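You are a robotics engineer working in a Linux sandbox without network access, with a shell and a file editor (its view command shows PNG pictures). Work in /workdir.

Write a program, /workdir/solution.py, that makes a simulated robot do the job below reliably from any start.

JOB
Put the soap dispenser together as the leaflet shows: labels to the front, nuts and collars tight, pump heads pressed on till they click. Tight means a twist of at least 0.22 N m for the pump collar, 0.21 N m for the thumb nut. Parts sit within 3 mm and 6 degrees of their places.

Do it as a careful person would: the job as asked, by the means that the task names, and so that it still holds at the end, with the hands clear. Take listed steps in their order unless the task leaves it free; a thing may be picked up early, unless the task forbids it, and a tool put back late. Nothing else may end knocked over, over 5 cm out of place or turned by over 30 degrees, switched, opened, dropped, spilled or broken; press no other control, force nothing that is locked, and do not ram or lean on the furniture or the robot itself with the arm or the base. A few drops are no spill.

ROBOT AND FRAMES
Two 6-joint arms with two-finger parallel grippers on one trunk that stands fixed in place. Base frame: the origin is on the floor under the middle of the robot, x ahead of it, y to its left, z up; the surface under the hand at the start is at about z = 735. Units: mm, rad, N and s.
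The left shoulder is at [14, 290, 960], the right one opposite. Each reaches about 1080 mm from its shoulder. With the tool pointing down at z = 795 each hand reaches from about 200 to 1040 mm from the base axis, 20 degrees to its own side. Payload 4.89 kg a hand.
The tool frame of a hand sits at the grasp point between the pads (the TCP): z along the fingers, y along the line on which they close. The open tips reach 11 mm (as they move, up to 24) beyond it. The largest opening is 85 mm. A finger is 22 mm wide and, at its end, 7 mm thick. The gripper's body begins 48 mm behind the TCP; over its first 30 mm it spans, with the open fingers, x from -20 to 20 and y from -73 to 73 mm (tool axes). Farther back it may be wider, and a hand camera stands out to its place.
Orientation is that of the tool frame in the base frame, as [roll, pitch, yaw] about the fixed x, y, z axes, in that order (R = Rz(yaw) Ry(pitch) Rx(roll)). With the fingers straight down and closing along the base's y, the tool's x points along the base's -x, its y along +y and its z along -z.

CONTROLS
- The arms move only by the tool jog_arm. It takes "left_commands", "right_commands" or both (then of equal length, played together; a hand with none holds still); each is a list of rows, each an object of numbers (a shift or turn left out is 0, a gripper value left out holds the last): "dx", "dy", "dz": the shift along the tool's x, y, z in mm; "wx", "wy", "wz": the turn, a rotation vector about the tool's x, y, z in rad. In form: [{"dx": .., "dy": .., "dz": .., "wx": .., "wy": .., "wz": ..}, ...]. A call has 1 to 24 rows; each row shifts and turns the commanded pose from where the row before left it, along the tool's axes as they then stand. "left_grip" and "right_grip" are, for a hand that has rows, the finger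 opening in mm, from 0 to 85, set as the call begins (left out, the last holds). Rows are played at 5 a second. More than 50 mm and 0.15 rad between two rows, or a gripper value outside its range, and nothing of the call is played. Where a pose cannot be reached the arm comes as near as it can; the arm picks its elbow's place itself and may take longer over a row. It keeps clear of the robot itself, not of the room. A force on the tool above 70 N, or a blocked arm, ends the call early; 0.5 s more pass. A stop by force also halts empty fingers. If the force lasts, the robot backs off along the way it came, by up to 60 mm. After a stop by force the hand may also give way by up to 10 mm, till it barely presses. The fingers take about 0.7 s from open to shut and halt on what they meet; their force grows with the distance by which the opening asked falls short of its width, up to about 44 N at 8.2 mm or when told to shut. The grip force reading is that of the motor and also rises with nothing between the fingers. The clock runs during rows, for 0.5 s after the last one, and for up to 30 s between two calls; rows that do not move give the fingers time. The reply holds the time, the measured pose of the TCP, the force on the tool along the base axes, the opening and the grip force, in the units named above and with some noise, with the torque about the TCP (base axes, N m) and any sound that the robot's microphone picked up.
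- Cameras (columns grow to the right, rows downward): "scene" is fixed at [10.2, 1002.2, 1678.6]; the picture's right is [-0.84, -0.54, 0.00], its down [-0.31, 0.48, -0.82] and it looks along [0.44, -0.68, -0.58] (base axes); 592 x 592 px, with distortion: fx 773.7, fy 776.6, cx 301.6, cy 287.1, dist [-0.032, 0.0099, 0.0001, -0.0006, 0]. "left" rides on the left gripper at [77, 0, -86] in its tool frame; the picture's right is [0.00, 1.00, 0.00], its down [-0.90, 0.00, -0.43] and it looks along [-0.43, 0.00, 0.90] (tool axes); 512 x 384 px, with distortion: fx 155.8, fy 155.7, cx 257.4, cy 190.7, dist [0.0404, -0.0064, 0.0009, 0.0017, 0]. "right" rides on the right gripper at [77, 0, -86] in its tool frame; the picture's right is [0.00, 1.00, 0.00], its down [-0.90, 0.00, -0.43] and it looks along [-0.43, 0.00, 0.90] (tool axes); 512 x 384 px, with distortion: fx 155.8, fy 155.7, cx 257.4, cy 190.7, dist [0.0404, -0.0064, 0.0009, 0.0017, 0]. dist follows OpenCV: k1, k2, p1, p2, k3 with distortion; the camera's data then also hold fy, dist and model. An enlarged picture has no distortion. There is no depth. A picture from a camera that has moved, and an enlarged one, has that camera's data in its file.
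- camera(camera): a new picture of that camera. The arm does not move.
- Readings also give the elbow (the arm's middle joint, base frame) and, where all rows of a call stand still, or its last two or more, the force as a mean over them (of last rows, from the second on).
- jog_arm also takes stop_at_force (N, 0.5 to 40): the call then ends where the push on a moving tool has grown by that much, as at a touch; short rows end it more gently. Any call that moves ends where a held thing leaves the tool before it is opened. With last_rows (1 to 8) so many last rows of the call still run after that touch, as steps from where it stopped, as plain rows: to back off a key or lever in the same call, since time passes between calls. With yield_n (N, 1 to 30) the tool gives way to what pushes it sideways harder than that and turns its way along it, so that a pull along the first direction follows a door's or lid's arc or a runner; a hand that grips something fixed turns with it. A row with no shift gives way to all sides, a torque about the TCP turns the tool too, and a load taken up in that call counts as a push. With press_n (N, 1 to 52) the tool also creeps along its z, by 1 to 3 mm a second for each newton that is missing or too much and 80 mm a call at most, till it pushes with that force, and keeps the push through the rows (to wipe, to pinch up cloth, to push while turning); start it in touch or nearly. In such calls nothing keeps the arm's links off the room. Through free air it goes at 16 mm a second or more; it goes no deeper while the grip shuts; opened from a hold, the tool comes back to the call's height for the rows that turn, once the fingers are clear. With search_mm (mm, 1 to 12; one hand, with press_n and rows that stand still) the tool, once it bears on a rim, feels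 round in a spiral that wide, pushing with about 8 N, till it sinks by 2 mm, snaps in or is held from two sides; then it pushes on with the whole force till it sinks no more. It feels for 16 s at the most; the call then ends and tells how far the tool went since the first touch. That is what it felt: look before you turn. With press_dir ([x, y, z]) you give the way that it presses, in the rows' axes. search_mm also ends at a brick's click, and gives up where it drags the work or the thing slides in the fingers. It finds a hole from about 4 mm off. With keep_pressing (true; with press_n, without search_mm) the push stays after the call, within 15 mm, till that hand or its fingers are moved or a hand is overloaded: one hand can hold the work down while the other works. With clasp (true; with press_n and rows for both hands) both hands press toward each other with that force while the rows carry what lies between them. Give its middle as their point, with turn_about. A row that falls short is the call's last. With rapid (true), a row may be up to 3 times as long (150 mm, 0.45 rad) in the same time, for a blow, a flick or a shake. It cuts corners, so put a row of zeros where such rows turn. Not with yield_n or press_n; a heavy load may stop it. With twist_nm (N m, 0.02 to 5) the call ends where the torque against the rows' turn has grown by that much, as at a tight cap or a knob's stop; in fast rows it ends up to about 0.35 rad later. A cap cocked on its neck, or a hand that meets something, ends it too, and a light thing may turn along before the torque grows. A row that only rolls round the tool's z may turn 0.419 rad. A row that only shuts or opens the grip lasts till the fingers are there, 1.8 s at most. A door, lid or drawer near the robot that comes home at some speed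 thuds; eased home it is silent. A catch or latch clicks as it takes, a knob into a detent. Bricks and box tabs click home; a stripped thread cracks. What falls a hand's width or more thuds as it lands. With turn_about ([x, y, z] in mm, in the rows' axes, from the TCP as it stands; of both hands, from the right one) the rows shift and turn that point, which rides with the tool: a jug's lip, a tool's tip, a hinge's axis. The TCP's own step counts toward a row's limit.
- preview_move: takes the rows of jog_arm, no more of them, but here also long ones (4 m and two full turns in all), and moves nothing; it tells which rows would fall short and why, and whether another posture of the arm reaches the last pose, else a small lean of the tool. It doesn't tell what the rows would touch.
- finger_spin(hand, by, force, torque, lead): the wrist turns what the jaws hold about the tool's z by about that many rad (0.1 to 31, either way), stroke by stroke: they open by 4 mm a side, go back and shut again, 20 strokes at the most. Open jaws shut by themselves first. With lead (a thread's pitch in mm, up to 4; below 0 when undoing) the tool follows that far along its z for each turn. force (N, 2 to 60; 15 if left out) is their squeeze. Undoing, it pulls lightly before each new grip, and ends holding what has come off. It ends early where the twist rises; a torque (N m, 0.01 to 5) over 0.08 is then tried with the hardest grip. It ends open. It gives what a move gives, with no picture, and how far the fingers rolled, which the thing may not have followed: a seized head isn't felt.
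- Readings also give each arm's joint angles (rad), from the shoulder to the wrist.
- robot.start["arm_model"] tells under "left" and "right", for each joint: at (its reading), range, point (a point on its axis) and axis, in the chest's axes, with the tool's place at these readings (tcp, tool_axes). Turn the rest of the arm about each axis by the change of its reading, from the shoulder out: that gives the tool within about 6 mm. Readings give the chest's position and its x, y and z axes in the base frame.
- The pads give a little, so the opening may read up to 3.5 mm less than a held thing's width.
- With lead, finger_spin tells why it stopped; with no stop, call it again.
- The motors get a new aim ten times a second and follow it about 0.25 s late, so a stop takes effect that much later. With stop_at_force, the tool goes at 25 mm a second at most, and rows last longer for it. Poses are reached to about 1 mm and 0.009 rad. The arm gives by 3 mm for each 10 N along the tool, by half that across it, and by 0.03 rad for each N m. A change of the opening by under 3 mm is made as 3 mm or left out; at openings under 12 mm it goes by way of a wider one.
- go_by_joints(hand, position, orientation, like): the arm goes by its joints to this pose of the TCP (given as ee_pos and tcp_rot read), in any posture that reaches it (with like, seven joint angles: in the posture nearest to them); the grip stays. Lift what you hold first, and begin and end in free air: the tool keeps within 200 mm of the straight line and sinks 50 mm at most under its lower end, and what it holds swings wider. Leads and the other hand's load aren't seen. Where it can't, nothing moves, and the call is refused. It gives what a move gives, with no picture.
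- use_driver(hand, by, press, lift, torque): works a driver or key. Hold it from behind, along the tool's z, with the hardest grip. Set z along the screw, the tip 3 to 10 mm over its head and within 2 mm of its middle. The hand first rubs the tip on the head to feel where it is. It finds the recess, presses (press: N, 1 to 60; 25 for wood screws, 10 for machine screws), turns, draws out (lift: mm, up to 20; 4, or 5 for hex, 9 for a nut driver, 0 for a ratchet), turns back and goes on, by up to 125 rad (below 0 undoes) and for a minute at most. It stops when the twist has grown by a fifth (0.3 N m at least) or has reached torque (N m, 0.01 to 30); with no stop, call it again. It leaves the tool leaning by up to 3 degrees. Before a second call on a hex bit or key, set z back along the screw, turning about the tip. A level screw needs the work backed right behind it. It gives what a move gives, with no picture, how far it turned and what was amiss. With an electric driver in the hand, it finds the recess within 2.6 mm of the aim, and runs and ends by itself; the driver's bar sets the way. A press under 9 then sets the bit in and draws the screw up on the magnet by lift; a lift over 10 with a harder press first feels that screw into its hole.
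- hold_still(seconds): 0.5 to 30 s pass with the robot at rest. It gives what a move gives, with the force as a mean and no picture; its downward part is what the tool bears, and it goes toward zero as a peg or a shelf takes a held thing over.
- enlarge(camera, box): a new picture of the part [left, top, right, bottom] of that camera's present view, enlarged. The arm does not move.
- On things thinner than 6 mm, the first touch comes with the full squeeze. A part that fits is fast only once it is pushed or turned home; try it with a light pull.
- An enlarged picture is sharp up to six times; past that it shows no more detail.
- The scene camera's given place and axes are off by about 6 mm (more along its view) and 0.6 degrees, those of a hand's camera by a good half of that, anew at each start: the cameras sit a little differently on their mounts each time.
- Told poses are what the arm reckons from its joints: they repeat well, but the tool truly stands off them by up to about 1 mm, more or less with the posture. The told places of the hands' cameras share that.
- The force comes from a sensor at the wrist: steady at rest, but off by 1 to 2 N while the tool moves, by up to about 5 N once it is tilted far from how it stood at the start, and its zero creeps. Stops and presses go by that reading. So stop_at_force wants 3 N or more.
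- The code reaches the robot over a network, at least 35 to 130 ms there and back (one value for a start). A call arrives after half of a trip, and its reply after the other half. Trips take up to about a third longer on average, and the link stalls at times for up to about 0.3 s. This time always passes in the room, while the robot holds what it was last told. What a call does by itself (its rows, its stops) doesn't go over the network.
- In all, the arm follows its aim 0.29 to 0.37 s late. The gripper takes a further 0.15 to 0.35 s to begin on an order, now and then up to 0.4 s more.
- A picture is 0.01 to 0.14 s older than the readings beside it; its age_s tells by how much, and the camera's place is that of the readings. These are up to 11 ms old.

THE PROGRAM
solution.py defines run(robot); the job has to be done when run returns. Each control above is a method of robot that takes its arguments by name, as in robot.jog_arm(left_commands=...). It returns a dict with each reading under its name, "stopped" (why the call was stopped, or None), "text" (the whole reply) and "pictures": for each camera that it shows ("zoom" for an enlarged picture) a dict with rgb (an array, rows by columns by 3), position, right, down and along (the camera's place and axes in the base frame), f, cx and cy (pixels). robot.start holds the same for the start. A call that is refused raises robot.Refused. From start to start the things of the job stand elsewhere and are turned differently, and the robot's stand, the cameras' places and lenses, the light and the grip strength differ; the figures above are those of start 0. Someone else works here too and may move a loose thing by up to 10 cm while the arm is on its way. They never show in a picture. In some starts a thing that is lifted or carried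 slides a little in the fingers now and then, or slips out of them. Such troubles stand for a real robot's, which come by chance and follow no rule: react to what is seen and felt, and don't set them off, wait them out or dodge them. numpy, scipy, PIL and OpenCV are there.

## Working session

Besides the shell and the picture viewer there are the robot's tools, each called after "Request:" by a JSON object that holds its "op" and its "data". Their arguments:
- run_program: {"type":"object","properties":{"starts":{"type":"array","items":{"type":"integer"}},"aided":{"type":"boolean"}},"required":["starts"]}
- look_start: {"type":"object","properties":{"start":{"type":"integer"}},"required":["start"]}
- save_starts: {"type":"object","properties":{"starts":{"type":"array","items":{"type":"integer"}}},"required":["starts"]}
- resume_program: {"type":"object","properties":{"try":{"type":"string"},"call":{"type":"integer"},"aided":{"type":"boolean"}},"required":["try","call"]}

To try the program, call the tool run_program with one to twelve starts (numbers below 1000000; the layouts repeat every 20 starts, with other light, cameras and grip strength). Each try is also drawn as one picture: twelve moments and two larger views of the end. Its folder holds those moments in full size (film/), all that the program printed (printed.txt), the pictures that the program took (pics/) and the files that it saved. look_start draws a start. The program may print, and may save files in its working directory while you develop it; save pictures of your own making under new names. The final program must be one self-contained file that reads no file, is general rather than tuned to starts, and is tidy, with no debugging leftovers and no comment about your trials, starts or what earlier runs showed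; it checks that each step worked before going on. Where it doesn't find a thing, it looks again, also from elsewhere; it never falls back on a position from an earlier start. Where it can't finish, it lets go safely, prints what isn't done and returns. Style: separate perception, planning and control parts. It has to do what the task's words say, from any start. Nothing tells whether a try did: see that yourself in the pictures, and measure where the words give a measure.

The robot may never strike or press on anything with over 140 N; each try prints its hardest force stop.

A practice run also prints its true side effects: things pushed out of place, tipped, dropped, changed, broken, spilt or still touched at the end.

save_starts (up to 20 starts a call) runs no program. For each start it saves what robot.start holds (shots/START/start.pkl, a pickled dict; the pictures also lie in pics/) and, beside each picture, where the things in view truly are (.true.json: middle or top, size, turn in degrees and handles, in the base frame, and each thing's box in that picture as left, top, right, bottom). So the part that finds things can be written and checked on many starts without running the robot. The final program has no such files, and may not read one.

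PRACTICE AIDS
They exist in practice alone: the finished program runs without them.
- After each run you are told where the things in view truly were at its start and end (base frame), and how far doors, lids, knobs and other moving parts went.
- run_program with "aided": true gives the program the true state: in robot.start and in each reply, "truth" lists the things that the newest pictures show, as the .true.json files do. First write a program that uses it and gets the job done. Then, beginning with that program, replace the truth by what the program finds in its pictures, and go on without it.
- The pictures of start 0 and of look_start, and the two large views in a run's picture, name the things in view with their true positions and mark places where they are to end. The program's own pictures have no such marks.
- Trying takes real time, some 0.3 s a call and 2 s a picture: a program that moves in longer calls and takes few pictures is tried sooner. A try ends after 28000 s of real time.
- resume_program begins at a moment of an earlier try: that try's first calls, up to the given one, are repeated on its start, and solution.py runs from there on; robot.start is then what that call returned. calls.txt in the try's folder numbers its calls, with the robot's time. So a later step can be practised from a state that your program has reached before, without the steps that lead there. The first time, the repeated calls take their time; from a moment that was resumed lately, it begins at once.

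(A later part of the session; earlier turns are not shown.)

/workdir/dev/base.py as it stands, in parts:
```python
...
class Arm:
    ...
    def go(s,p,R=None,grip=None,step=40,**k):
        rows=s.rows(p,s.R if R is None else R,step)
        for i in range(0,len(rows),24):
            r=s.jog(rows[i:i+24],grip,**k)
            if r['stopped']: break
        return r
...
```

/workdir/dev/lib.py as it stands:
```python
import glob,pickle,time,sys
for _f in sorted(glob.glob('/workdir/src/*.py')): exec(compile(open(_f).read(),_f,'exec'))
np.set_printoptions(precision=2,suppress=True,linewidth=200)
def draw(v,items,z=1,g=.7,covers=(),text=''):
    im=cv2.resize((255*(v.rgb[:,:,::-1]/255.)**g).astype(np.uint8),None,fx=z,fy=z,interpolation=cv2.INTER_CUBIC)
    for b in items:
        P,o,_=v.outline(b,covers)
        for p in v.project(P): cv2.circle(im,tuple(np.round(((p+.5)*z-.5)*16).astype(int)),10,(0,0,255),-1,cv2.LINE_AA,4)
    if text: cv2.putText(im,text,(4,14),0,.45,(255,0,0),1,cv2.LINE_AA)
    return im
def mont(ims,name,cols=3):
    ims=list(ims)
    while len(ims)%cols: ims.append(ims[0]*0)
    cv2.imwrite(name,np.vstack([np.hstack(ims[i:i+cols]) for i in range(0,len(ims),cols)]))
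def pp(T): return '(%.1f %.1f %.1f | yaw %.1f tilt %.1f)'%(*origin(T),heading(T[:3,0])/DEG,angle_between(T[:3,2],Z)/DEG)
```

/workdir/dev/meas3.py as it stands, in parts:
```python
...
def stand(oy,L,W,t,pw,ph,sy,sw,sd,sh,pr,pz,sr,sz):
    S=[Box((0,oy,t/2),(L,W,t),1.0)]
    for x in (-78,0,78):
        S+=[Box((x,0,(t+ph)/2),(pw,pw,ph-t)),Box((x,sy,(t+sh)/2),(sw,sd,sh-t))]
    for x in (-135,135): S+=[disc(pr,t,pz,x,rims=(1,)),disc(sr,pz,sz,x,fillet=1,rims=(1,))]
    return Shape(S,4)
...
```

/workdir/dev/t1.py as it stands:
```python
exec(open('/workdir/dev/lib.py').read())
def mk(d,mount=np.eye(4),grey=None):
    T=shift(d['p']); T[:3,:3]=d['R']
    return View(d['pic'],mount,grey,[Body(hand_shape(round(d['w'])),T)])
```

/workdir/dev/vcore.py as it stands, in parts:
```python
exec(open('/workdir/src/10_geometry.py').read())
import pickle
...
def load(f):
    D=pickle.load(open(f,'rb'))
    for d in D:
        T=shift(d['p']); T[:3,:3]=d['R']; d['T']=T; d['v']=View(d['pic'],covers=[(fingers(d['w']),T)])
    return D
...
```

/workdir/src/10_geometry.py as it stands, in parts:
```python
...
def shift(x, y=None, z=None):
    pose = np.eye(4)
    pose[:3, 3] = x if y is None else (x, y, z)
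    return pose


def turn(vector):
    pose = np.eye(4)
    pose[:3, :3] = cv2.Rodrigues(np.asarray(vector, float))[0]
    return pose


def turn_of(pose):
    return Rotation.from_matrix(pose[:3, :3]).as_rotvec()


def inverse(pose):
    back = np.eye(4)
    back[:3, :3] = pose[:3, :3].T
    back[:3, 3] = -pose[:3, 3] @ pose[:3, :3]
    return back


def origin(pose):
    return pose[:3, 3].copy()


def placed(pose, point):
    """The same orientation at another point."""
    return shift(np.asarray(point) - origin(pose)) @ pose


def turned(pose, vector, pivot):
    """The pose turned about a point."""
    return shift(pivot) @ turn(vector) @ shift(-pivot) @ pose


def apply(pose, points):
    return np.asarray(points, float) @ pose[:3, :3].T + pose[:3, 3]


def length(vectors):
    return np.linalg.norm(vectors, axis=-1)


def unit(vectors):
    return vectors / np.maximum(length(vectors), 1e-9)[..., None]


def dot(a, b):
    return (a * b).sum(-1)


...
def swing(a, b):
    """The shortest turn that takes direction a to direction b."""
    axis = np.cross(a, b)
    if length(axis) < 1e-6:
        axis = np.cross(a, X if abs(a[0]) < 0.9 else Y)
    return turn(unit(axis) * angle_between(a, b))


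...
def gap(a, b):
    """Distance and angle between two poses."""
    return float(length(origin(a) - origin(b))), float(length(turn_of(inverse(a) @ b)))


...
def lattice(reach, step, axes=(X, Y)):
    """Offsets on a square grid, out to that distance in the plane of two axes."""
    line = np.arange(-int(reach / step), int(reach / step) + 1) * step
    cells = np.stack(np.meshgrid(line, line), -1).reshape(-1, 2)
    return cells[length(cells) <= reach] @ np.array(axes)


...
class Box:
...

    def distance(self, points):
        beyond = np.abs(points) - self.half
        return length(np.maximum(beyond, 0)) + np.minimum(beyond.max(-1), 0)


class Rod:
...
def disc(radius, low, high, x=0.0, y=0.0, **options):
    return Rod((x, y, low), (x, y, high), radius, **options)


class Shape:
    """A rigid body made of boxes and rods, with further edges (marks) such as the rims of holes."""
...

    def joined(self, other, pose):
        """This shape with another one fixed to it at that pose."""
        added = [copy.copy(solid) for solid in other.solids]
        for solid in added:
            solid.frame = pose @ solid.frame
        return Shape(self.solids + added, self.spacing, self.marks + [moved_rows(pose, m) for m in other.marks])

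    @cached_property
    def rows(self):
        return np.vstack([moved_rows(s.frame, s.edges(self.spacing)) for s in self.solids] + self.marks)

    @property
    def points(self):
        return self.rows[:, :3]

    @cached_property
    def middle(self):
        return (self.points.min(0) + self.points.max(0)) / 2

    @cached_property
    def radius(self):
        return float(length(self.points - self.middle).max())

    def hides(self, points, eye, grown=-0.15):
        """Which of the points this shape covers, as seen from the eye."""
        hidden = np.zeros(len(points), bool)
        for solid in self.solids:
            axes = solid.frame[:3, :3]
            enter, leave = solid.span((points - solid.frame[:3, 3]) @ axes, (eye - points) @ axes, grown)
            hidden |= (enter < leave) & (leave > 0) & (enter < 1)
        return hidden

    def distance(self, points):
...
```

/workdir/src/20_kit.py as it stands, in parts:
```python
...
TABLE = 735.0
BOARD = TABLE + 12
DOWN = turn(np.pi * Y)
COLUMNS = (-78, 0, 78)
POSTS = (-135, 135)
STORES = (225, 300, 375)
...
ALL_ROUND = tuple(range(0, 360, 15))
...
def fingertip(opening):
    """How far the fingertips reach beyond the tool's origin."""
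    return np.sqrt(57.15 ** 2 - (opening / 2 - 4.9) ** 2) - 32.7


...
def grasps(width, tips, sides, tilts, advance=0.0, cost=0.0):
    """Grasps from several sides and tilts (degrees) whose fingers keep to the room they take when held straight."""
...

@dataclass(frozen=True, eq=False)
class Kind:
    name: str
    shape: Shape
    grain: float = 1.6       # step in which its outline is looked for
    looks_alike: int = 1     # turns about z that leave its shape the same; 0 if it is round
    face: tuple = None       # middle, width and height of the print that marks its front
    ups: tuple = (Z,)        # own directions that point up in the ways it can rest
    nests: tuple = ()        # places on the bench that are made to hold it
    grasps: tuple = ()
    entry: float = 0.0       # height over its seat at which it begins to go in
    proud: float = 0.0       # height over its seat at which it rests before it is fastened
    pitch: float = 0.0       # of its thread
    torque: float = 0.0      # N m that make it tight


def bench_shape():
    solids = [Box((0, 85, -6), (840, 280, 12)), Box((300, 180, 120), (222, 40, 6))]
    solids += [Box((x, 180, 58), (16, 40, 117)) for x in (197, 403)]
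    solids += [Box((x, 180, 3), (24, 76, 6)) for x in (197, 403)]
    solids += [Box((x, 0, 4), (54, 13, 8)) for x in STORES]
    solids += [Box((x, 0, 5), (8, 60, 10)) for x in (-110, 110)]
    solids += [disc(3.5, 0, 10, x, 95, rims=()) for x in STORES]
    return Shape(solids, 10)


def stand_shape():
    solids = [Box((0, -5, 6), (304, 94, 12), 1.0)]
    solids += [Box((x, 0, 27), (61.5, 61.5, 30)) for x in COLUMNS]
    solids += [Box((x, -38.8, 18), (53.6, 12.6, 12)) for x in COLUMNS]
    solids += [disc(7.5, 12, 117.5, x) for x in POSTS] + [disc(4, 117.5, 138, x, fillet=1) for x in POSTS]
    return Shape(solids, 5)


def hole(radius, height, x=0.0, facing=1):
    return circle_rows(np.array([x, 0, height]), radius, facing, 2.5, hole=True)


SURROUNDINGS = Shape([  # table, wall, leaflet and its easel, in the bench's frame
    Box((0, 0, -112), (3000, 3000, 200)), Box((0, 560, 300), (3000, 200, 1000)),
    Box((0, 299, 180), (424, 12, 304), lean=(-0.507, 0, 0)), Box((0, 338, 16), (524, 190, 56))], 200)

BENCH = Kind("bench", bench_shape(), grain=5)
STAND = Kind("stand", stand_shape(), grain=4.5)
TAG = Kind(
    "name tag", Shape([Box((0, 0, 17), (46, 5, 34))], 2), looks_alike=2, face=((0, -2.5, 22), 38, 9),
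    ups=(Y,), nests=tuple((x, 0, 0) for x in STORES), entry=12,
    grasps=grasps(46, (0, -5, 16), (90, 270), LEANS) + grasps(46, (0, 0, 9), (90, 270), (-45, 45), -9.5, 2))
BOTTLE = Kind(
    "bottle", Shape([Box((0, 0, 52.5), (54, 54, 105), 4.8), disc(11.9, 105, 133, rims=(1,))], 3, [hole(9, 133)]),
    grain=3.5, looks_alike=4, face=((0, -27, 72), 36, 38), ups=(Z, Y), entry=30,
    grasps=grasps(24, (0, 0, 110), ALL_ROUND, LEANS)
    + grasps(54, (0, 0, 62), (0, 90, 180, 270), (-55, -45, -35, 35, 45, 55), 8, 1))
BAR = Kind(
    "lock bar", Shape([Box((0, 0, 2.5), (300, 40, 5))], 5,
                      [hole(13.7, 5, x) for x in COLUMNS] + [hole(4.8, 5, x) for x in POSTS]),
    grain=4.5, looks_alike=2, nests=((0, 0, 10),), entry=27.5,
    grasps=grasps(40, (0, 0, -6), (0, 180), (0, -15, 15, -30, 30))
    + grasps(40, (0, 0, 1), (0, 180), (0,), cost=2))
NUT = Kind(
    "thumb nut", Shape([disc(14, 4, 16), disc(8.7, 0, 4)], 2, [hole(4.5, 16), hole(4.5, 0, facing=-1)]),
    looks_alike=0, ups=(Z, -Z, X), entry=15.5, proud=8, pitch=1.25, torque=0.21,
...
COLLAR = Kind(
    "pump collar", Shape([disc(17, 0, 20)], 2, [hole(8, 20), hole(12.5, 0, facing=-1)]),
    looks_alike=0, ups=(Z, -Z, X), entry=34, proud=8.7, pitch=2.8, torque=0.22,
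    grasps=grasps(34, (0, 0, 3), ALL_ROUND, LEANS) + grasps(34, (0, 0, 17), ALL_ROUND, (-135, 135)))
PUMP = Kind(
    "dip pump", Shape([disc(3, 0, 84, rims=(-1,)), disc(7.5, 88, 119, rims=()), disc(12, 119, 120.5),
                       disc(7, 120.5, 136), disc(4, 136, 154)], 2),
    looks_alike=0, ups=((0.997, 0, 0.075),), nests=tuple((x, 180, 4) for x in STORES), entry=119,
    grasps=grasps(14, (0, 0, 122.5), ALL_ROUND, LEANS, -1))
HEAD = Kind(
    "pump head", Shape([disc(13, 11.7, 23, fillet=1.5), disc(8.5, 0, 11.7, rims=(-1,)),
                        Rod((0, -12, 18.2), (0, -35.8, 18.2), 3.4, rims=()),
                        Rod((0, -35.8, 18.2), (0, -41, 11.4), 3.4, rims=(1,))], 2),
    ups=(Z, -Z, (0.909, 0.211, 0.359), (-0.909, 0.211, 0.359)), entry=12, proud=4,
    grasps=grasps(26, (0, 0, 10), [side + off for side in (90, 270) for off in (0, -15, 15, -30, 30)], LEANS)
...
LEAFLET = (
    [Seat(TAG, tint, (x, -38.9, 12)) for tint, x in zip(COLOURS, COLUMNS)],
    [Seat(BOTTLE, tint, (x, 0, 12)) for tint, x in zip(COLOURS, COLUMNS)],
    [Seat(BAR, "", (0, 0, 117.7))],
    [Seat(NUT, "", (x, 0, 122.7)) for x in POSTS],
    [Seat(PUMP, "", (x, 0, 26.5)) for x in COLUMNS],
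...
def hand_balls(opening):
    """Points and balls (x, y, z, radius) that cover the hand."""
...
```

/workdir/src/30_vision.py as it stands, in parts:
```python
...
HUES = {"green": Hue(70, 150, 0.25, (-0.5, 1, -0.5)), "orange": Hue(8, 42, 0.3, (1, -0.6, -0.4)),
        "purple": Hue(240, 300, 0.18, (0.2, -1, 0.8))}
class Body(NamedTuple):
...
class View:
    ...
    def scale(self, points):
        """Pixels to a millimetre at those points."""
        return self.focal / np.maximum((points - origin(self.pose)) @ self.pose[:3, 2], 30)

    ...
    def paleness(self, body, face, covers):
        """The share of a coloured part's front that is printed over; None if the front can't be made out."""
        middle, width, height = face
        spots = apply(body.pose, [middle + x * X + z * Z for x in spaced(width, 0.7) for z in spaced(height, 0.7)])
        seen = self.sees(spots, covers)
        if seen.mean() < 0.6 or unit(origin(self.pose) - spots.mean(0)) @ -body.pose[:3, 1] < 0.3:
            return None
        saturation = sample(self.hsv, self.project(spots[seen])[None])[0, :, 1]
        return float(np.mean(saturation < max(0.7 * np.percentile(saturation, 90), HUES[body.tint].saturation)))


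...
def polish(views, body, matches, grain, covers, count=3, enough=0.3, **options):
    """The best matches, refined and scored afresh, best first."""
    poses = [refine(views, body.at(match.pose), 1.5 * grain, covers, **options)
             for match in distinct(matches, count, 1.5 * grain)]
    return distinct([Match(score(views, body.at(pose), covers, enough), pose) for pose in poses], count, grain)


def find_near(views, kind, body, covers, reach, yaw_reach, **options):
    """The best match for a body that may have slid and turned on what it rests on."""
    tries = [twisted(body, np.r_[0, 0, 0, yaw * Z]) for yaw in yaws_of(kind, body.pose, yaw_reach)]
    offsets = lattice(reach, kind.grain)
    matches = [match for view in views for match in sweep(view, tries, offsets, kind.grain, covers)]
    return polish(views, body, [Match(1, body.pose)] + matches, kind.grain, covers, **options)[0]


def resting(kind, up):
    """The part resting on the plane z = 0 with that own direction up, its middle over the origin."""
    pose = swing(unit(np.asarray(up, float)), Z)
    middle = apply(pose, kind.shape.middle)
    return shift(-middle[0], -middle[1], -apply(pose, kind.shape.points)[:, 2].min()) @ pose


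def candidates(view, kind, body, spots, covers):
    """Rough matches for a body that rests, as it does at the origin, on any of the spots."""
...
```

View /workdir/viz/a.png

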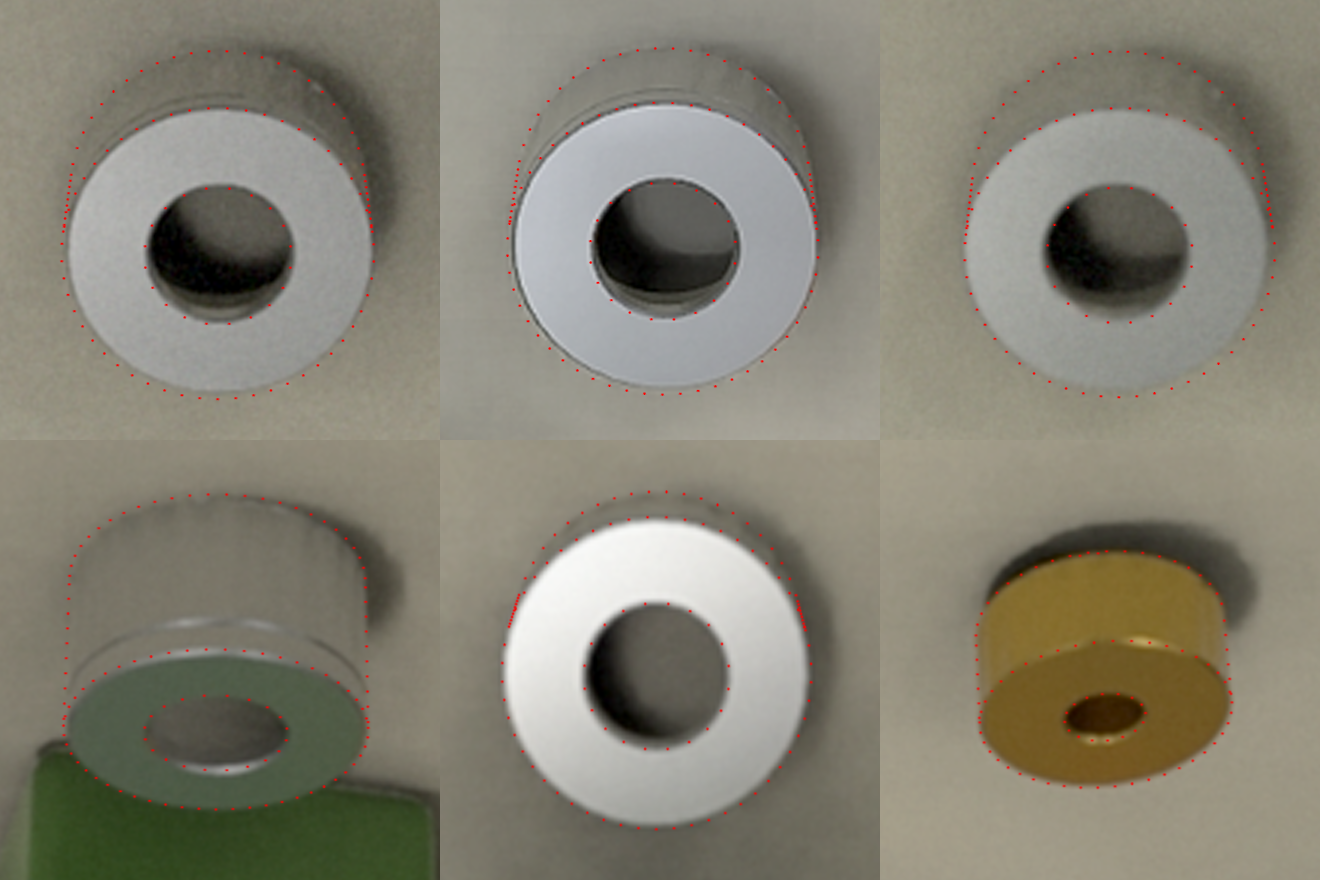

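```bash
cd /workdir && python3 - <<'E'
import re
s=open('src/10_geometry.py').read()
s=s.replace('''
    def distance(self, points):
        beyond = np.abs(points) - self.half
        return length(np.maximum(beyond, 0)) + np.minimum(beyond.max(-1), 0)
''','')
s=s.replace('''
    def distance(self, points):
        beyond = np.stack([length(points[..., :2]), np.abs(points[..., 2])], -1) - self.half[1:]
        return length(np.maximum(beyond, 0)) + np.minimum(beyond.max(-1), 0)
''','')
s=s.replace('''    def distance(self, points):
        return np.min([s.distance((points - s.frame[:3, 3]) @ s.frame[:3, :3]) for s in self.solids], axis=0)
''','''    @cached_property
    def stacked(self):
        """By axis and solid: the change into the solid's frame and its half size; and which solids are rods."""
        backs = np.float32([inverse(solid.frame)[:3] for solid in self.solids]).transpose(1, 0, 2)
        halves = np.float32([solid.half for solid in self.solids]).T[..., None]
        return backs, halves, np.array([isinstance(solid, Rod) for solid in self.solids])

    def distance(self, points):
        """From each point to the surface; below zero inside."""
        backs, halves, rods = self.stacked
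        flat, distances = np.float32(points).reshape(-1, 3), [np.zeros(0)]
        for start in range(0, len(flat), 600):
            local = np.abs(backs[..., :3] @ flat[start:start + 600].T + backs[..., 3:])
            local[0, rods], local[1, rods] = np.sqrt(local[0, rods] ** 2 + local[1, rods] ** 2), 0
            beyond = local - halves
            distances.append((np.sqrt((np.maximum(beyond, 0) ** 2).sum(0)) + np.minimum(beyond.max(0), 0)).min(0))
        return np.concatenate(distances).reshape(np.shape(points)[:-1])
''')
s=s.replace('''def turned(pose''','''def raised(pose, height):
    return shift(height * Z) @ pose


def turned(pose''')
open('src/10_geometry.py','w').write(s)
s=open('src/20_kit.py').read()
s=s.replace('''Shape([disc(17, 0, 20)], 2, [hole(8, 20), hole(12.5, 0, facing=-1)]),''','''Shape([disc(17, 0, 19.2, rims=(-1,)), disc(16.5, 19.2, 20, rims=(1,))], 2,
                         [hole(8, 20), hole(12.5, 0, facing=-1)]),''')
s=s.replace('''Shape([disc(14, 4, 16), disc(8.7, 0, 4)], 2, [hole(4.5, 16), hole(4.5, 0, facing=-1)]),''','''Shape([disc(8.7, 0, 4), disc(14, 4, 15.3, rims=(-1,)), disc(13.6, 15.3, 16, rims=(1,))], 2,
                       [hole(4.5, 16), hole(4.5, 0, facing=-1)]),''')
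s=s.replace('''    looks_alike: int = 1 ''','''    clear: float = 0.5       # score from which it counts as seen
    looks_alike: int = 1 ''')
s=s.replace('''    proud: float''','''    sits_on: str = ""        # the part that it is centred on, if not the stand
    proud: float''')
s=s.replace('bench_shape(), grain=5)','bench_shape(), grain=5, clear=0.33)').replace('stand_shape(), grain=4.5)','stand_shape(), grain=4.5, clear=0.4)')
s=s.replace('entry=34, proud','entry=34, sits_on="dip pump", proud').replace('entry=12, proud=4','entry=12, sits_on="dip pump", proud=4')
s=s.replace('''    looks_alike=0, ups=((0.997, 0, 0.075),), nests=tuple((x, 180, 4) for x in STORES), entry=119,
    grasps''','''    clear=0.4, looks_alike=0, ups=((0.997, 0, 0.075),), nests=tuple((x, 180, 4) for x in STORES),
    entry=119, sits_on="bottle", grasps''')
open('src/20_kit.py','w').write(s)
E
cat > src/40_world.py <<'E'
# =============================================================================
# Perception: what is known of the work place
# =============================================================================


class Part:
    def __init__(self, kind, tint=""):
        self.kind, self.tint = kind, tint
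        self.pose = None      # None while its place isn't known
        self.lost_at = None   # where it went missing
        self.seat = None      # set once it rests on the stand
        self.blank = set()    # sides that were seen to bear no print
        self.front_known = kind.face is None

    def __str__(self):
        return f"{self.tint} {self.kind.name}" if self.tint in HUES else self.kind.name

    @property
    def body(self):
        return Body(self.kind.shape, self.pose, self.tint)

    def side(self, index):
        """Its pose if that side were its front."""
        return self.pose @ turn(2 * np.pi * index / self.kind.looks_alike * Z)

    def forget_front(self):
        self.blank, self.front_known = set(), self.kind.face is None

    def lose(self, point):
        self.pose, self.seat, self.lost_at = None, None, point
        self.forget_front()


class World:
    def __init__(self):
        self.bench, self.stand = Part(BENCH), Part(STAND, "black")
        self.parts = [Part(seat.kind, seat.tint) for step in LEAFLET for seat in step]
        self.bar = next(part for part in self.parts if part.kind is BAR)

    @property
    def mounted(self):
        return [part for part in self.parts if part.seat]

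    @property
    def missing(self):
        """What hasn't been found, large things first, since they explain most of a picture."""
        return sorted((part for part in (self.stand, *self.parts) if part.pose is None),
                      key=lambda part: -part.kind.shape.radius)

    def bodies(self, *without):
        if self.bench.pose is None:
            return []
        known = [part for part in (self.bench, self.stand, *self.parts) if part.pose is not None]
        return [Body(SURROUNDINGS, self.bench.pose)] + [part.body for part in known if part not in without]

    def obstacles(self, *without):
        whole = Shape([Box((0, 0, TABLE - 100), (4000, 4000, 200))])
        for body in self.bodies(*without):
            whole = whole.joined(body.shape, body.pose)
        return whole

    def assembly(self):
        shape = STAND.shape
        for part in self.mounted:
            shape = shape.joined(part.kind.shape, inverse(self.stand.pose) @ part.pose)
        return Body(shape, self.stand.pose)

    def base_of(self, seat):
        return next((part for part in self.mounted
                     if part.kind.name == seat.kind.sits_on and part.seat.place[0] == seat.place[0]), None)

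    def seat_pose(self, seat):
        pose, base = self.stand.pose @ shift(seat.place), self.base_of(seat)
        return placed(pose, np.r_[base.pose[:2, 3], pose[2, 3]]) if base else pose

    def spots(self, centre, reach, step):
        """Places on the board or the table round a point."""
        spots = apply(inverse(self.bench.pose), centre) + lattice(reach, step)
        on_board = (abs(spots[:, 0]) < 420) & (abs(spots[:, 1] - 85) < 140)
        spots[:, 2] = np.where(on_board, 0, TABLE - BOARD)
        return apply(self.bench.pose, spots[spots[:, 1] < 440])

    def follow_stand(self, views):
        """Finds the stand anew, with all that is on it."""
        covers = self.bodies(self.stand, *self.mounted)
        match = find_near(views, STAND, self.assembly(), covers, 115, 0.6)
        if match.score < STAND.clear:
            return False
        motion = match.pose @ inverse(self.stand.pose)
        for part in (self.stand, *self.mounted):
            part.pose = motion @ part.pose
        return True

    def follow(self, part, views, reach=None):
        """Finds a part anew close to where it was."""
        kind, covers = part.kind, self.bodies(part)
        yaw_reach = 0.6 if reach is None else reach / kind.shape.radius
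        match = find_near(views, kind, part.body, covers, reach or min(115, kind.shape.radius), yaw_reach)
        if match.score < kind.clear:
            return False
        if gap(match.pose, part.pose)[0] > 12:
            part.forget_front()
        part.pose = match.pose
        self.read_front(part, views)
        return True

    def read_front(self, part, views):
        """Tells the front of a tag or bottle by its print, or by all other sides being blank."""
        if part.front_known:
            return
        sides, covers = set(range(part.kind.looks_alike)), self.bodies(part)
        printed = set()
        for view, side in itertools.product(views, sides):
            paleness = view.paleness(part.body.at(part.side(side)), part.kind.face, covers)
            if paleness is not None:
                (printed if paleness > part.kind.face.pale else part.blank).add(side)
        fronts = printed - part.blank or sides - part.blank
        if len(fronts) == 1:
            part.pose, part.front_known = part.side(fronts.pop()), True
        elif not fronts:
            part.forget_front()

    def discover(self, part, views, centre, reach, ups):
        """Looks for a part in its nests, then on the board and table round a point."""
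        kind, covers = part.kind, self.bodies()
        nests = [self.bench.pose @ shift(nest) for nest in kind.nests]
        if self.adopt(part, views, [find_near(views, kind, part.body.at(nest), covers, 4, 0) for nest in nests]):
            return True
        spots = self.spots(centre, reach, kind.grain)
        rough = [match for view in views for up in ups
                 for match in candidates(view, kind, part.body.at(resting(kind, up)), spots, covers)]
        rough = self.possible(part, rough)
        return self.adopt(part, views, polish(views, part.body, rough, kind.grain, covers, 12, 0.7))

    def possible(self, part, matches):
        """The matches that don't put the part inside something else."""
        obstacles = self.obstacles(part, self.bench)
        best = sorted(matches, key=lambda match: -match.score)[:200]
        inner = (part.kind.shape.points[::4] + part.kind.shape.middle) / 2
        return [match for match in best if np.mean(obstacles.distance(apply(match.pose, inner)) < 0) < 0.05]

    def adopt(self, part, views, matches):
        for match in self.possible(part, matches)[:1]:
            if match.score >= 1.1 * part.kind.clear:
                part.pose = match.pose
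                self.read_front(part, views)
        return part.pose is not None
E
cat > src/50_planning.py <<'E'
# =============================================================================
# Planning: reach, grasps, viewpoints and routes
# =============================================================================

HOVER = 50         # distance from which a part or a seat is looked at before the hand closes in
SLACK = 12         # by how much the open fingers are wider than a part
ROLL_LIMIT = 2.85
CAMERA = np.array([77, 0, -86])
SIGHT = unit(np.array([-0.3, 0, 1]))  # a line of sight, in the tool's frame, that is well clear of the fingers


class Setback(Exception):
    """A step didn't work; it may be tried again."""


class Chain:
    """The kinematics of one arm, in its elbow-up posture."""

    def __init__(self, model, chest):
        points, axes = apply(chest, model["point"]), np.array(model["axis"]) @ chest[:3, :3].T
        self.base, self.mirror = points[0], -np.sign(axes[0, 2])
        self.upper, self.fore = (length(np.cross(points[b] - points[a], axes[1])) for a, b in ((1, 3), (3, 4)))
        self.offset = (points[6] - points[0]) @ axes[1]
        self.wrist, self.hand = length(points[6] - points[5]), length(apply(chest, model["tcp"]) - points[6])

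    def solve(self, poses):
        """For tool poses: the elbow's bend (0 if out of reach), the wrist's roll and points along the links."""
        forward, along = poses[..., :3, 0], poses[..., :3, 2]
        centre = poses[..., :3, 3] - self.hand * along - self.base
        azimuth = np.arctan2(centre[..., 1], centre[..., 0]) - np.arcsin(
            np.clip(self.offset / length(centre[..., :2]), -1, 1))
        out = np.stack([np.cos(azimuth), np.sin(azimuth), 0 * azimuth], -1)
        axis = np.cross(Z, out)
        link = unit(np.cross(along, axis))
        joint = centre - self.wrist * link - self.offset * axis
        bend = np.arccos(np.clip(
            (dot(joint, joint) - self.upper ** 2 - self.fore ** 2) / (2 * self.upper * self.fore), -1, 1))
        lean = np.arctan2(dot(joint, out), joint[..., 2]) - np.arctan2(
            self.fore * np.sin(bend), self.upper + self.fore * np.cos(bend))
        elbow = self.upper * (np.sin(lean)[..., None] * out + np.cos(lean)[..., None] * Z)
        roll = np.arctan2(self.mirror * dot(np.cross(link, forward), along), -dot(link, forward))
        links = [centre - self.wrist * link] + [joint + share * (elbow - joint) for share in (0, 0.2, 0.4)]
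        return bend, roll, self.base + np.stack(links, -2)

    def strain(self, poses, least_bend=0.3):
        """How awkward the poses are; infinite where they can't be taken."""
        bend, roll, _ = self.solve(poses)
        tilt = np.arccos(np.clip(-poses[..., 2, 2], -1, 1))
        possible = (bend > least_bend) & (bend < 2.6) & (abs(roll) < ROLL_LIMIT) & (tilt < 1.05)
        return np.where(possible, 1.5 * tilt + 0.12 * abs(roll) + 2 * np.maximum(0.6 - bend, 0), np.inf)

    def roll(self, pose):
        return float(self.solve(pose)[1])

    def rolled(self, pose, roll):
        return pose @ turn(self.mirror * (self.roll(pose) - roll) * Z)

    def within_reach(self, pose):
        """The pose, drawn toward the shoulder as far as it takes to reach it."""
        roll = self.roll(pose)
        for _ in range(40):
            if self.solve(pose)[0] > 0.28:
                break
            pose = shift(5 * unit((self.base - origin(pose)) * (1, 1, 0))) @ pose
        return self.rolled(pose, roll)

    def line(self, start, end, step, turn_step=0.14):
        """Poses along a straight line, with the wrist rolling the way that its limits allow."""
        tilt, rolls = turn_of(swing(start[:3, 2], end[:3, 2])), (self.roll(start), self.roll(end))
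        way = origin(end) - origin(start)

        def at(share):
            pose = placed(turn(share * tilt) @ start, origin(start) + share * way)
            return self.rolled(pose, np.interp(share, (0, 1), rolls))

        probes = [at(share) for share in np.linspace(0, 1, 7)]
        turning = 6 * max(gap(a, b)[1] for a, b in itertools.pairwise(probes))
        count = max(1, int(np.ceil(max(length(way) / step, turning / turn_step))))
        return [at(index / count) for index in range(1, count + 1)]

    def room(self, poses, balls, obstacles):
        """For each pose, the clearance of the points among the balls, and that of the true balls and the links."""
        spots = balls[:, :3] @ poses[:, :3, :3].transpose(0, 2, 1) + poses[:, None, :3, 3]
        gaps, bulky = obstacles.distance(spots) - balls[:, 3], balls[:, 3] > 0
        links = obstacles.distance(self.solve(poses)[2]).min(1) - 70
        return gaps[:, ~bulky].min(1), np.minimum(gaps[:, bulky].min(1), links)


class Transfer(NamedTuple):
    side: str
    grasp: Grasp
    goal: np.ndarray
    cost: float


def equivalents(kind, pose):
    """The poses in which a part is as good as in that one."""
    count = 1 if kind.face else kind.looks_alike or len(ALL_ROUND)
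    return np.array([pose @ turn(2 * np.pi * index / count * Z) for index in range(count)])


def aligned(kind, goal, pose):
    """The equivalent of the goal that takes the least turn from that pose."""
    offset = inverse(goal) @ pose
    yaw = np.arctan2(offset[1, 0] - offset[0, 1], offset[0, 0] + offset[1, 1])
    if kind.looks_alike:
        period = 2 * np.pi / (1 if kind.face else kind.looks_alike)
        yaw = period * round(yaw / period)
    return goal @ turn(yaw * Z)


class Planner:
    def __init__(self, world, chains):
        self.world, self.chains = world, chains

    def grasp_costs(self, chain, kind, poses, lift, obstacles=None, usable=True):
        """By pose of the part and by grasp, how hard it is to come, hold the part there and go."""
        tools = poses[:, None] @ np.array([grasp.tool for grasp in kind.grasps])
        stations = (tools, tools @ shift(-HOVER * Z), raised(tools, lift))
        costs = np.where(usable, np.max([chain.strain(station) for station in stations], axis=0), np.inf)
        known = {}
        for index in zip(*np.nonzero(np.isfinite(costs))) if obstacles else ():
            key = (np.round(tools[index], 2) + 0.0).tobytes()
            if key not in known:
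                known[key] = self.crowding(chain, tools[index], kind.grasps[index[1]].width, obstacles)
            costs[index] += known[key]
        return costs

    @staticmethod
    def crowding(chain, tool, width, obstacles):
        depths = (fingertip(width) - fingertip(width + SLACK), -HOVER / 2)
        poses = np.array([tool @ shift(depth * Z) for depth in depths])
        fingers, bulk = (gaps.min() for gaps in chain.room(poses, hand_balls(width + SLACK), obstacles))
        return 2 / (fingers + 1) + 8 / (bulk + 3) if fingers > 0.3 and bulk > 0 else np.inf

    def transfer(self, part, goals, onward=0.0):
        """The best way to take a part from where it is to one of the goals; None if there is none."""
        kind, best = part.kind, None
        here, there = self.world.obstacles(), self.world.obstacles(part)
        for side, chain in self.chains.items():
            taking = self.grasp_costs(chain, kind, part.pose[None], kind.entry + 15, here)
            leaving = self.grasp_costs(chain, kind, goals, kind.entry + HOVER, there, np.isfinite(taking))
            costs = 0.7 * taking + leaving + [grasp.cost for grasp in kind.grasps] + np.reshape(onward, (-1, 1))
            goal, grasp = np.unravel_index(costs.argmin(), costs.shape)
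            if costs[goal, grasp] < (best.cost if best else np.inf):
                best = Transfer(side, kind.grasps[grasp], goals[goal], costs[goal, grasp])
        return best

    def resting_places(self, part, near):
        """Poses in which a part can be set down with room round it, and what speaks against each."""
        kind, world = part.kind, self.world
        others = [other.pose for other in world.parts if other is not part and other.pose is not None]
        nests = [world.bench.pose @ shift(nest) for nest in kind.nests]
        nests = [nest for nest in nests if all(gap(nest, pose)[0] > 30 for pose in others)]
        if nests:
            yaws = np.radians((0, 180) if kind.looks_alike else ALL_ROUND)
            poses = np.array([nest @ turn(yaw * Z) for nest in nests for yaw in yaws])
            return poses, length(poses[:, :3, 3] - near) / 400
        spots = world.spots(origin(world.bench.pose), 560, 20)
        level = np.ptp([world.spots(origin(world.bench.pose) + offset, 560, 20, False)[:, 2]
                        for offset in lattice(45, 30)], axis=0) == 0
        return spots, level

    def relay(self, part, seat_pose):
        """A move to a resting place from where the part gets to its seat, or at least stands more upright."""
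        kind, obstacles = part.kind, self.world.obstacles(part)
        places, costs = self.resting_places(part, part.body.middle)
        onward = np.full(len(places), 30.0)
        for chain in self.chains.values():
            leaving = self.grasp_costs(chain, kind, equivalents(kind, seat_pose), kind.entry + HOVER, obstacles)
            taking = self.grasp_costs(chain, kind, places, kind.entry + 15)
            onward = np.minimum(onward, (taking + leaving.min(0)).min(1))
        useful = (onward < 30) | (places[:, 2, 2] > part.pose[2, 2] + 0.3)
        return self.transfer(part, places[useful], (costs + onward)[useful]) if useful.any() else None

    def over(self, point, prefer):
        """The arm that can work straight down on a point."""
        poses = np.array([shift(point + height * Z) @ DOWN for height in (0, HOVER)])
        costs = {side: chain.strain(poses).max() + 0.5 * (side != prefer) for side, chain in self.chains.items()}
        if not np.isfinite(min(costs.values())):
            raise Setback("no arm reaches straight down on it")
        return min(costs, key=costs.get)

    def viewpoint(self, point, distance, sight, starts):
        """The arm, among those with a start given, and its pose to see a point roughly along that sight."""
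        turns = [turn(out * Y) @ turn(yaw * Z) @ turn(tilt * Y) @ DOWN for yaw in np.radians(ALL_ROUND[::2])
                 for tilt, out in ((0, 0), (0.3, 0), (-0.3, 0), (-0.6, 0), (0, -0.4))]
        poses = np.array([placed(pose, point - pose[:3, :3] @ (CAMERA + (distance + extra) * SIGHT))
                          for pose in turns for extra in (0, 50, 110)])
        eyes = poses[:, :3, :3] @ CAMERA + poses[:, :3, 3]
        obstacles, options = self.world.obstacles(), []
        misses = 5 * length(unit(point - eyes) - unit(sight)) + length(point - eyes) / 200
        for side, start in starts.items():
            chain = self.chains[side]
            costs = chain.strain(poses) + misses + length(poses[:, :3, 3] - origin(start)) / 600
            for index in np.argsort(costs)[:np.isfinite(costs).sum()]:
                if poses[index, 2, 3] > BOARD + 170 and np.min(chain.room(poses[[index]], hand_balls(85), obstacles)) > 25:
                    options.append((costs[index], side, poses[index]))
                    break
        if not options:
            raise Setback("no arm gets a view of it")
        return min(options, key=lambda option: option[0])[1:]

    def route(self, side, start, goal, balls, obstacles, step):
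        """Poses that lead up, across and down to the goal, well clear of everything."""
        chain = self.chains[side]
        distance, angle = gap(start, goal)
        if distance < 20 and angle < 0.3 and abs(chain.roll(start) - chain.roll(goal)) < 1:
            return chain.line(start, goal, step)
        lowest = max(start[2, 3], goal[2, 3], BOARD + 175 if distance > 120 else 0)
        best_room, best = 0, None
        for level in lowest + np.arange(0, 260, 20):
            corners = [start, *(chain.within_reach(raised(p, level - p[2, 3])) for p in (start, goal)), goal]
            legs = [np.array([a] + chain.line(a, b, 25)) for a, b in itertools.pairwise(corners)]
            up, across, down = (np.minimum(*chain.room(leg, balls, obstacles)) for leg in legs)
            room = min(across.min(), 24 * up.min() / np.clip(up[0], 0.5, 8) if up[0] > 0.5 else 24,
                       24 * down.min() / np.clip(down[-1], 0.5, 8) if down[-1] > 0.5 else 24)
            if room > best_room and chain.solve(legs[1])[0].min() > 0.15:
                best_room, best = room, corners
            if best_room > 20:
                break
        if best is None:
            raise Setback("there is no free way for the arm")
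        return [pose for a, b in itertools.pairwise(best) for pose in chain.line(a, b, step)]
E
python3 - <<'E'
s=open('/workdir/src/50_planning.py').read()
a=s.index("        spots = world.spots(origin(world.bench.pose), 560, 20)\n"); b=s.index("    def relay")
s=s[:a]+'''        spots = world.spots(origin(world.bench.pose), 520, 15)
        around = spots[:, None] + lattice(45, 30)
        spots = spots[(np.ptp(world.level(around), axis=1) == 0) & (spots[:, 0] > TABLE_FRONT)]
        room = np.min([body.distance(spots + height * Z) for body in world.bodies(part, world.bench)
                       for height in (10, 60)] + [Body(FIXTURES, world.bench.pose).distance(spots)], axis=0)
        costs = np.where(room > 50, 150 / np.clip(room, 50, 120) + length(spots - near) / 400, np.inf)
        chosen = []
        for index in np.argsort(costs)[:np.isfinite(costs).sum()]:
            if all(length(spots[index] - spots[other]) > 90 for other in chosen):
                chosen.append(index)
        rests = [turn(yaw * Z) @ resting(kind, up) for up in kind.ups for yaw in np.radians(ALL_ROUND[::2])]
        poses = np.array([shift(spots[index]) @ rest for index in chosen for rest in rests])
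        return poses, np.repeat(costs[chosen], len(rests)) + 3 * (1 - poses[:, 2, 2])

'''+s[b:]
open('/workdir/src/50_planning.py','w').write(s)
s=open('/workdir/src/40_world.py').read()
a=s.index("    def spots("); b=s.index("    def follow_stand")
s=s[:a]+'''    def level(self, points):
        """The height of the board or the table under each point."""
        local = apply(inverse(self.bench.pose), points)
        return np.where((abs(local[..., 0]) < 420) & (abs(local[..., 1] - 85) < 140), BOARD, TABLE)

    def spots(self, centre, reach, step):
        """Places on the board or the table round a point."""
        spots = centre + lattice(reach, step)
        spots[:, 2] = self.level(spots)
        return spots

'''+s[b:]
open('/workdir/src/40_world.py','w').write(s)
s=open('/workdir/src/20_kit.py').read()
s=s.replace('''def bench_shape():
    solids = [Box((0, 85, -6), (840, 280, 12)), Box((300, 180, 120), (222, 40, 6))]''','''def fixtures_shape():
    """The pump rack, tag holders, bar rests and pegs. The bench's origin lies on the board between the rests."""
    solids = [Box((300, 180, 120), (222, 40, 6))]''')
s=s.replace('''SURROUNDINGS = Shape([  # table, wall, leaflet and its easel, in the bench's frame
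    Box((0, 0, -112), (3000, 3000, 200)), Box((0, 560, 300), (3000, 200, 1000)),
    Box((0, 299, 180), (424, 12, 304), lean=(-0.507, 0, 0)), Box((0, 338, 16), (524, 190, 56))], 200)
''','''FIXTURES = fixtures_shape()
SURROUNDINGS = Shape([  # the wall, the leaflet and its easel, in the bench's frame
    Box((0, 560, 300), (3000, 200, 2000)), Box((0, 299, 180), (424, 12, 304), lean=(-0.507, 0, 0)),
    Box((0, 338, 16), (524, 190, 56))], 200)
''')
s=s.replace('bench_shape(), grain','Shape([Box((0, 85, -6), (840, 280, 12)), *FIXTURES.solids], 10), grain')
s=s.replace("BOARD = TABLE + 12\n","BOARD = TABLE + 12\nTABLE_FRONT = 400  # nothing is set down nearer to the robot\n")
s=s.replace('''@dataclass(frozen''','''class Face(NamedTuple):
    middle: tuple
    width: float
    height: float
    pale: float  # the least share of it that its print covers


@dataclass(frozen''')
s=s.replace("face: tuple = None       # middle, width and height of the print that marks its front","face: Face = None        # the print that marks its front")
s=s.replace("face=((0, -2.5, 22), 38, 9)","face=Face((0, -2.5, 22), 36, 9, 0.04)").replace("face=((0, -27, 72), 36, 38)","face=Face((0, -27, 72), 36, 38, 0.6)")
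open('/workdir/src/20_kit.py','w').write(s)
s=open('/workdir/src/30_vision.py').read()
s=s.replace("middle, width, height = face\n","middle, width, height, _ = face\n")
s=s.replace("""        if seen.mean() < 0.6 or unit(origin(self.pose) - spots.mean(0)) @ -body.pose[:3, 1] < 0.3:
""","""        facing = unit(origin(self.pose) - spots.mean(0)) @ -body.pose[:3, 1]
        if seen.mean() < 0.6 or facing < 0.3 or facing * height * self.scale(spots.mean(0)) < 7:
""")
open('/workdir/src/30_vision.py','w').write(s)
E
cat > dev/t4.py <<'E'
exec(open('/workdir/dev/t1.py').read())
C=pickle.load(open('dev/cal.pkl','rb'))
W={}
for s in map(int,sys.argv[2:]):
    D=pickle.load(open(f'runs/013_start{s}/data.pkl','rb')); T=pickle.load(open(f'runs/013_start{s}/truth.pkl','rb'))
    A=[mk(d,*C[s,d['side']][:2]) for d in D]; V=[v for v,d in zip(A,D) if d['tag']=='survey']
    bar=C[s,'left'][2]
    if bar[0,1]<0: bar=bar@turn(np.pi*Z)
    w=World(); w.bar.pose=bar; w.bench.pose=B=bar@shift(0,0,-10); t0=time.time(); print(s)
    for p in w.missing:
        c,r,vs={STAND:((0,120),90,V[2:3]),BOTTLE:((-350,50),350,V[:3]),HEAD:((300,90),150,V[3:]),TAG:((300,0),150,V[3:]),PUMP:((300,90),150,V[3:])}.get(p.kind,((-300,40),200,V[:2]))
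        ok=w.discover(p,vs,apply(B,(*c,0)),r,p.kind.ups if p.kind is BOTTLE else p.kind.ups[:1])
        if not ok: print('  MISSING',p); continue
        d=[length(np.array(t['centre'])-p.body.middle) for t in T if p.kind.name in t['name']]
        if d and min(d)>2.5 and p.kind is not HEAD: print('  OFF',p,min(d))
    print(time.time()-t0)
    for p in w.parts:
        if p.kind.face:
            cov=w.bodies(p)
            print('  ',p,p.front_known,[[round(x,2) for x in (v.paleness(p.body.at(p.side(k)),p.kind.face,cov) for v in A) if x is not None] for k in range(p.kind.looks_alike)])
    W[s]=[(p.pose) for p in (w.bench,w.stand,*w.parts)]
pickle.dump(W,open(sys.argv[1],'wb'))
E
(python3 dev/t4.py dev/w1.pkl 100 101 108 > /tmp/o1 2>&1 &) ; python3 dev/t4.py dev/w2.pkl 110 114 115 > /tmp/o2 2>&1; sleep 5; cat /tmp/o1 /tmp/o2
```

```text
100
22.470178365707397
   green name tag False [[0.49], []]
   orange name tag False [[], []]
   purple name tag False [[0.56], []]
   green bottle True [[1.0, 1.0], [0.0, 0.0, 0.0], [], []]
   orange bottle False [[], [], [0.0, 0.0, 0.0, 0.0, 0.0], []]
   purple bottle True [[1.0, 1.0, 1.0, 1.0], [], [], [0.03, 0.01]]
101
21.367101907730103
   green name tag False [[0.49], []]
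   orange name tag False [[], []]
   purple name tag False [[0.55], []]
   green bottle False [[], [], [0.0, 0.0, 0.0], []]
   orange bottle True [[1.0, 1.0], [0.0, 0.0, 0.0, 0.0, 0.0], [], []]
   purple bottle False [[], [1.0], [0.0, 0.0, 0.0], []]
108
21.985870361328125
   green name tag False [[0.57], []]
   orange name tag False [[], []]
   purple name tag False [[0.58], []]
   green bottle True [[1.0, 1.0], [0.0, 0.0, 0.0, 0.0, 0.0], [], []]
   orange bottle True [[1.0, 1.0], [], [], [0.0, 0.0, 0.0]]
   purple bottle False [[], [0.06], [0.0, 0.0, 0.0], []]
110
21.460509061813354
   green name tag False [[0.51], []]
   orange name tag False [[], []]
   purple name tag False [[0.61], []]
   green bottle True [[1.0, 1.0, 1.0], [], [], [0.0, 0.0, 0.0, 0.0, 0.0]]
   orange bottle True [[1.0], [0.0, 0.0], [], []]
   purple bottle False [[], [], [], []]
114
21.383649349212646
   green name tag False [[0.55], []]
   orange name tag False [[], []]
   purple name tag False [[0.48], []]
   green bottle False [[0.0], [], [], []]
   orange bottle False [[1.0], [], [], [0.0, 0.0, 0.0]]
   purple bottle True [[1.0, 1.0, 1.0, 1.0], [0.0, 0.01], [], [0.0]]
115
20.855716943740845
   green name tag False [[0.54], []]
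   orange name tag False [[], []]
   purple name tag False [[0.5], []]
   green bottle False [[], [], [0.02, 0.0, 0.0], [0.09, 0.05, 0.0]]
   orange bottle False [[], [], [], []]
   purple bottle True [[], [0.0], [0.0, 0.0, 0.0, 0.0], [0.0, 0.12]]
```

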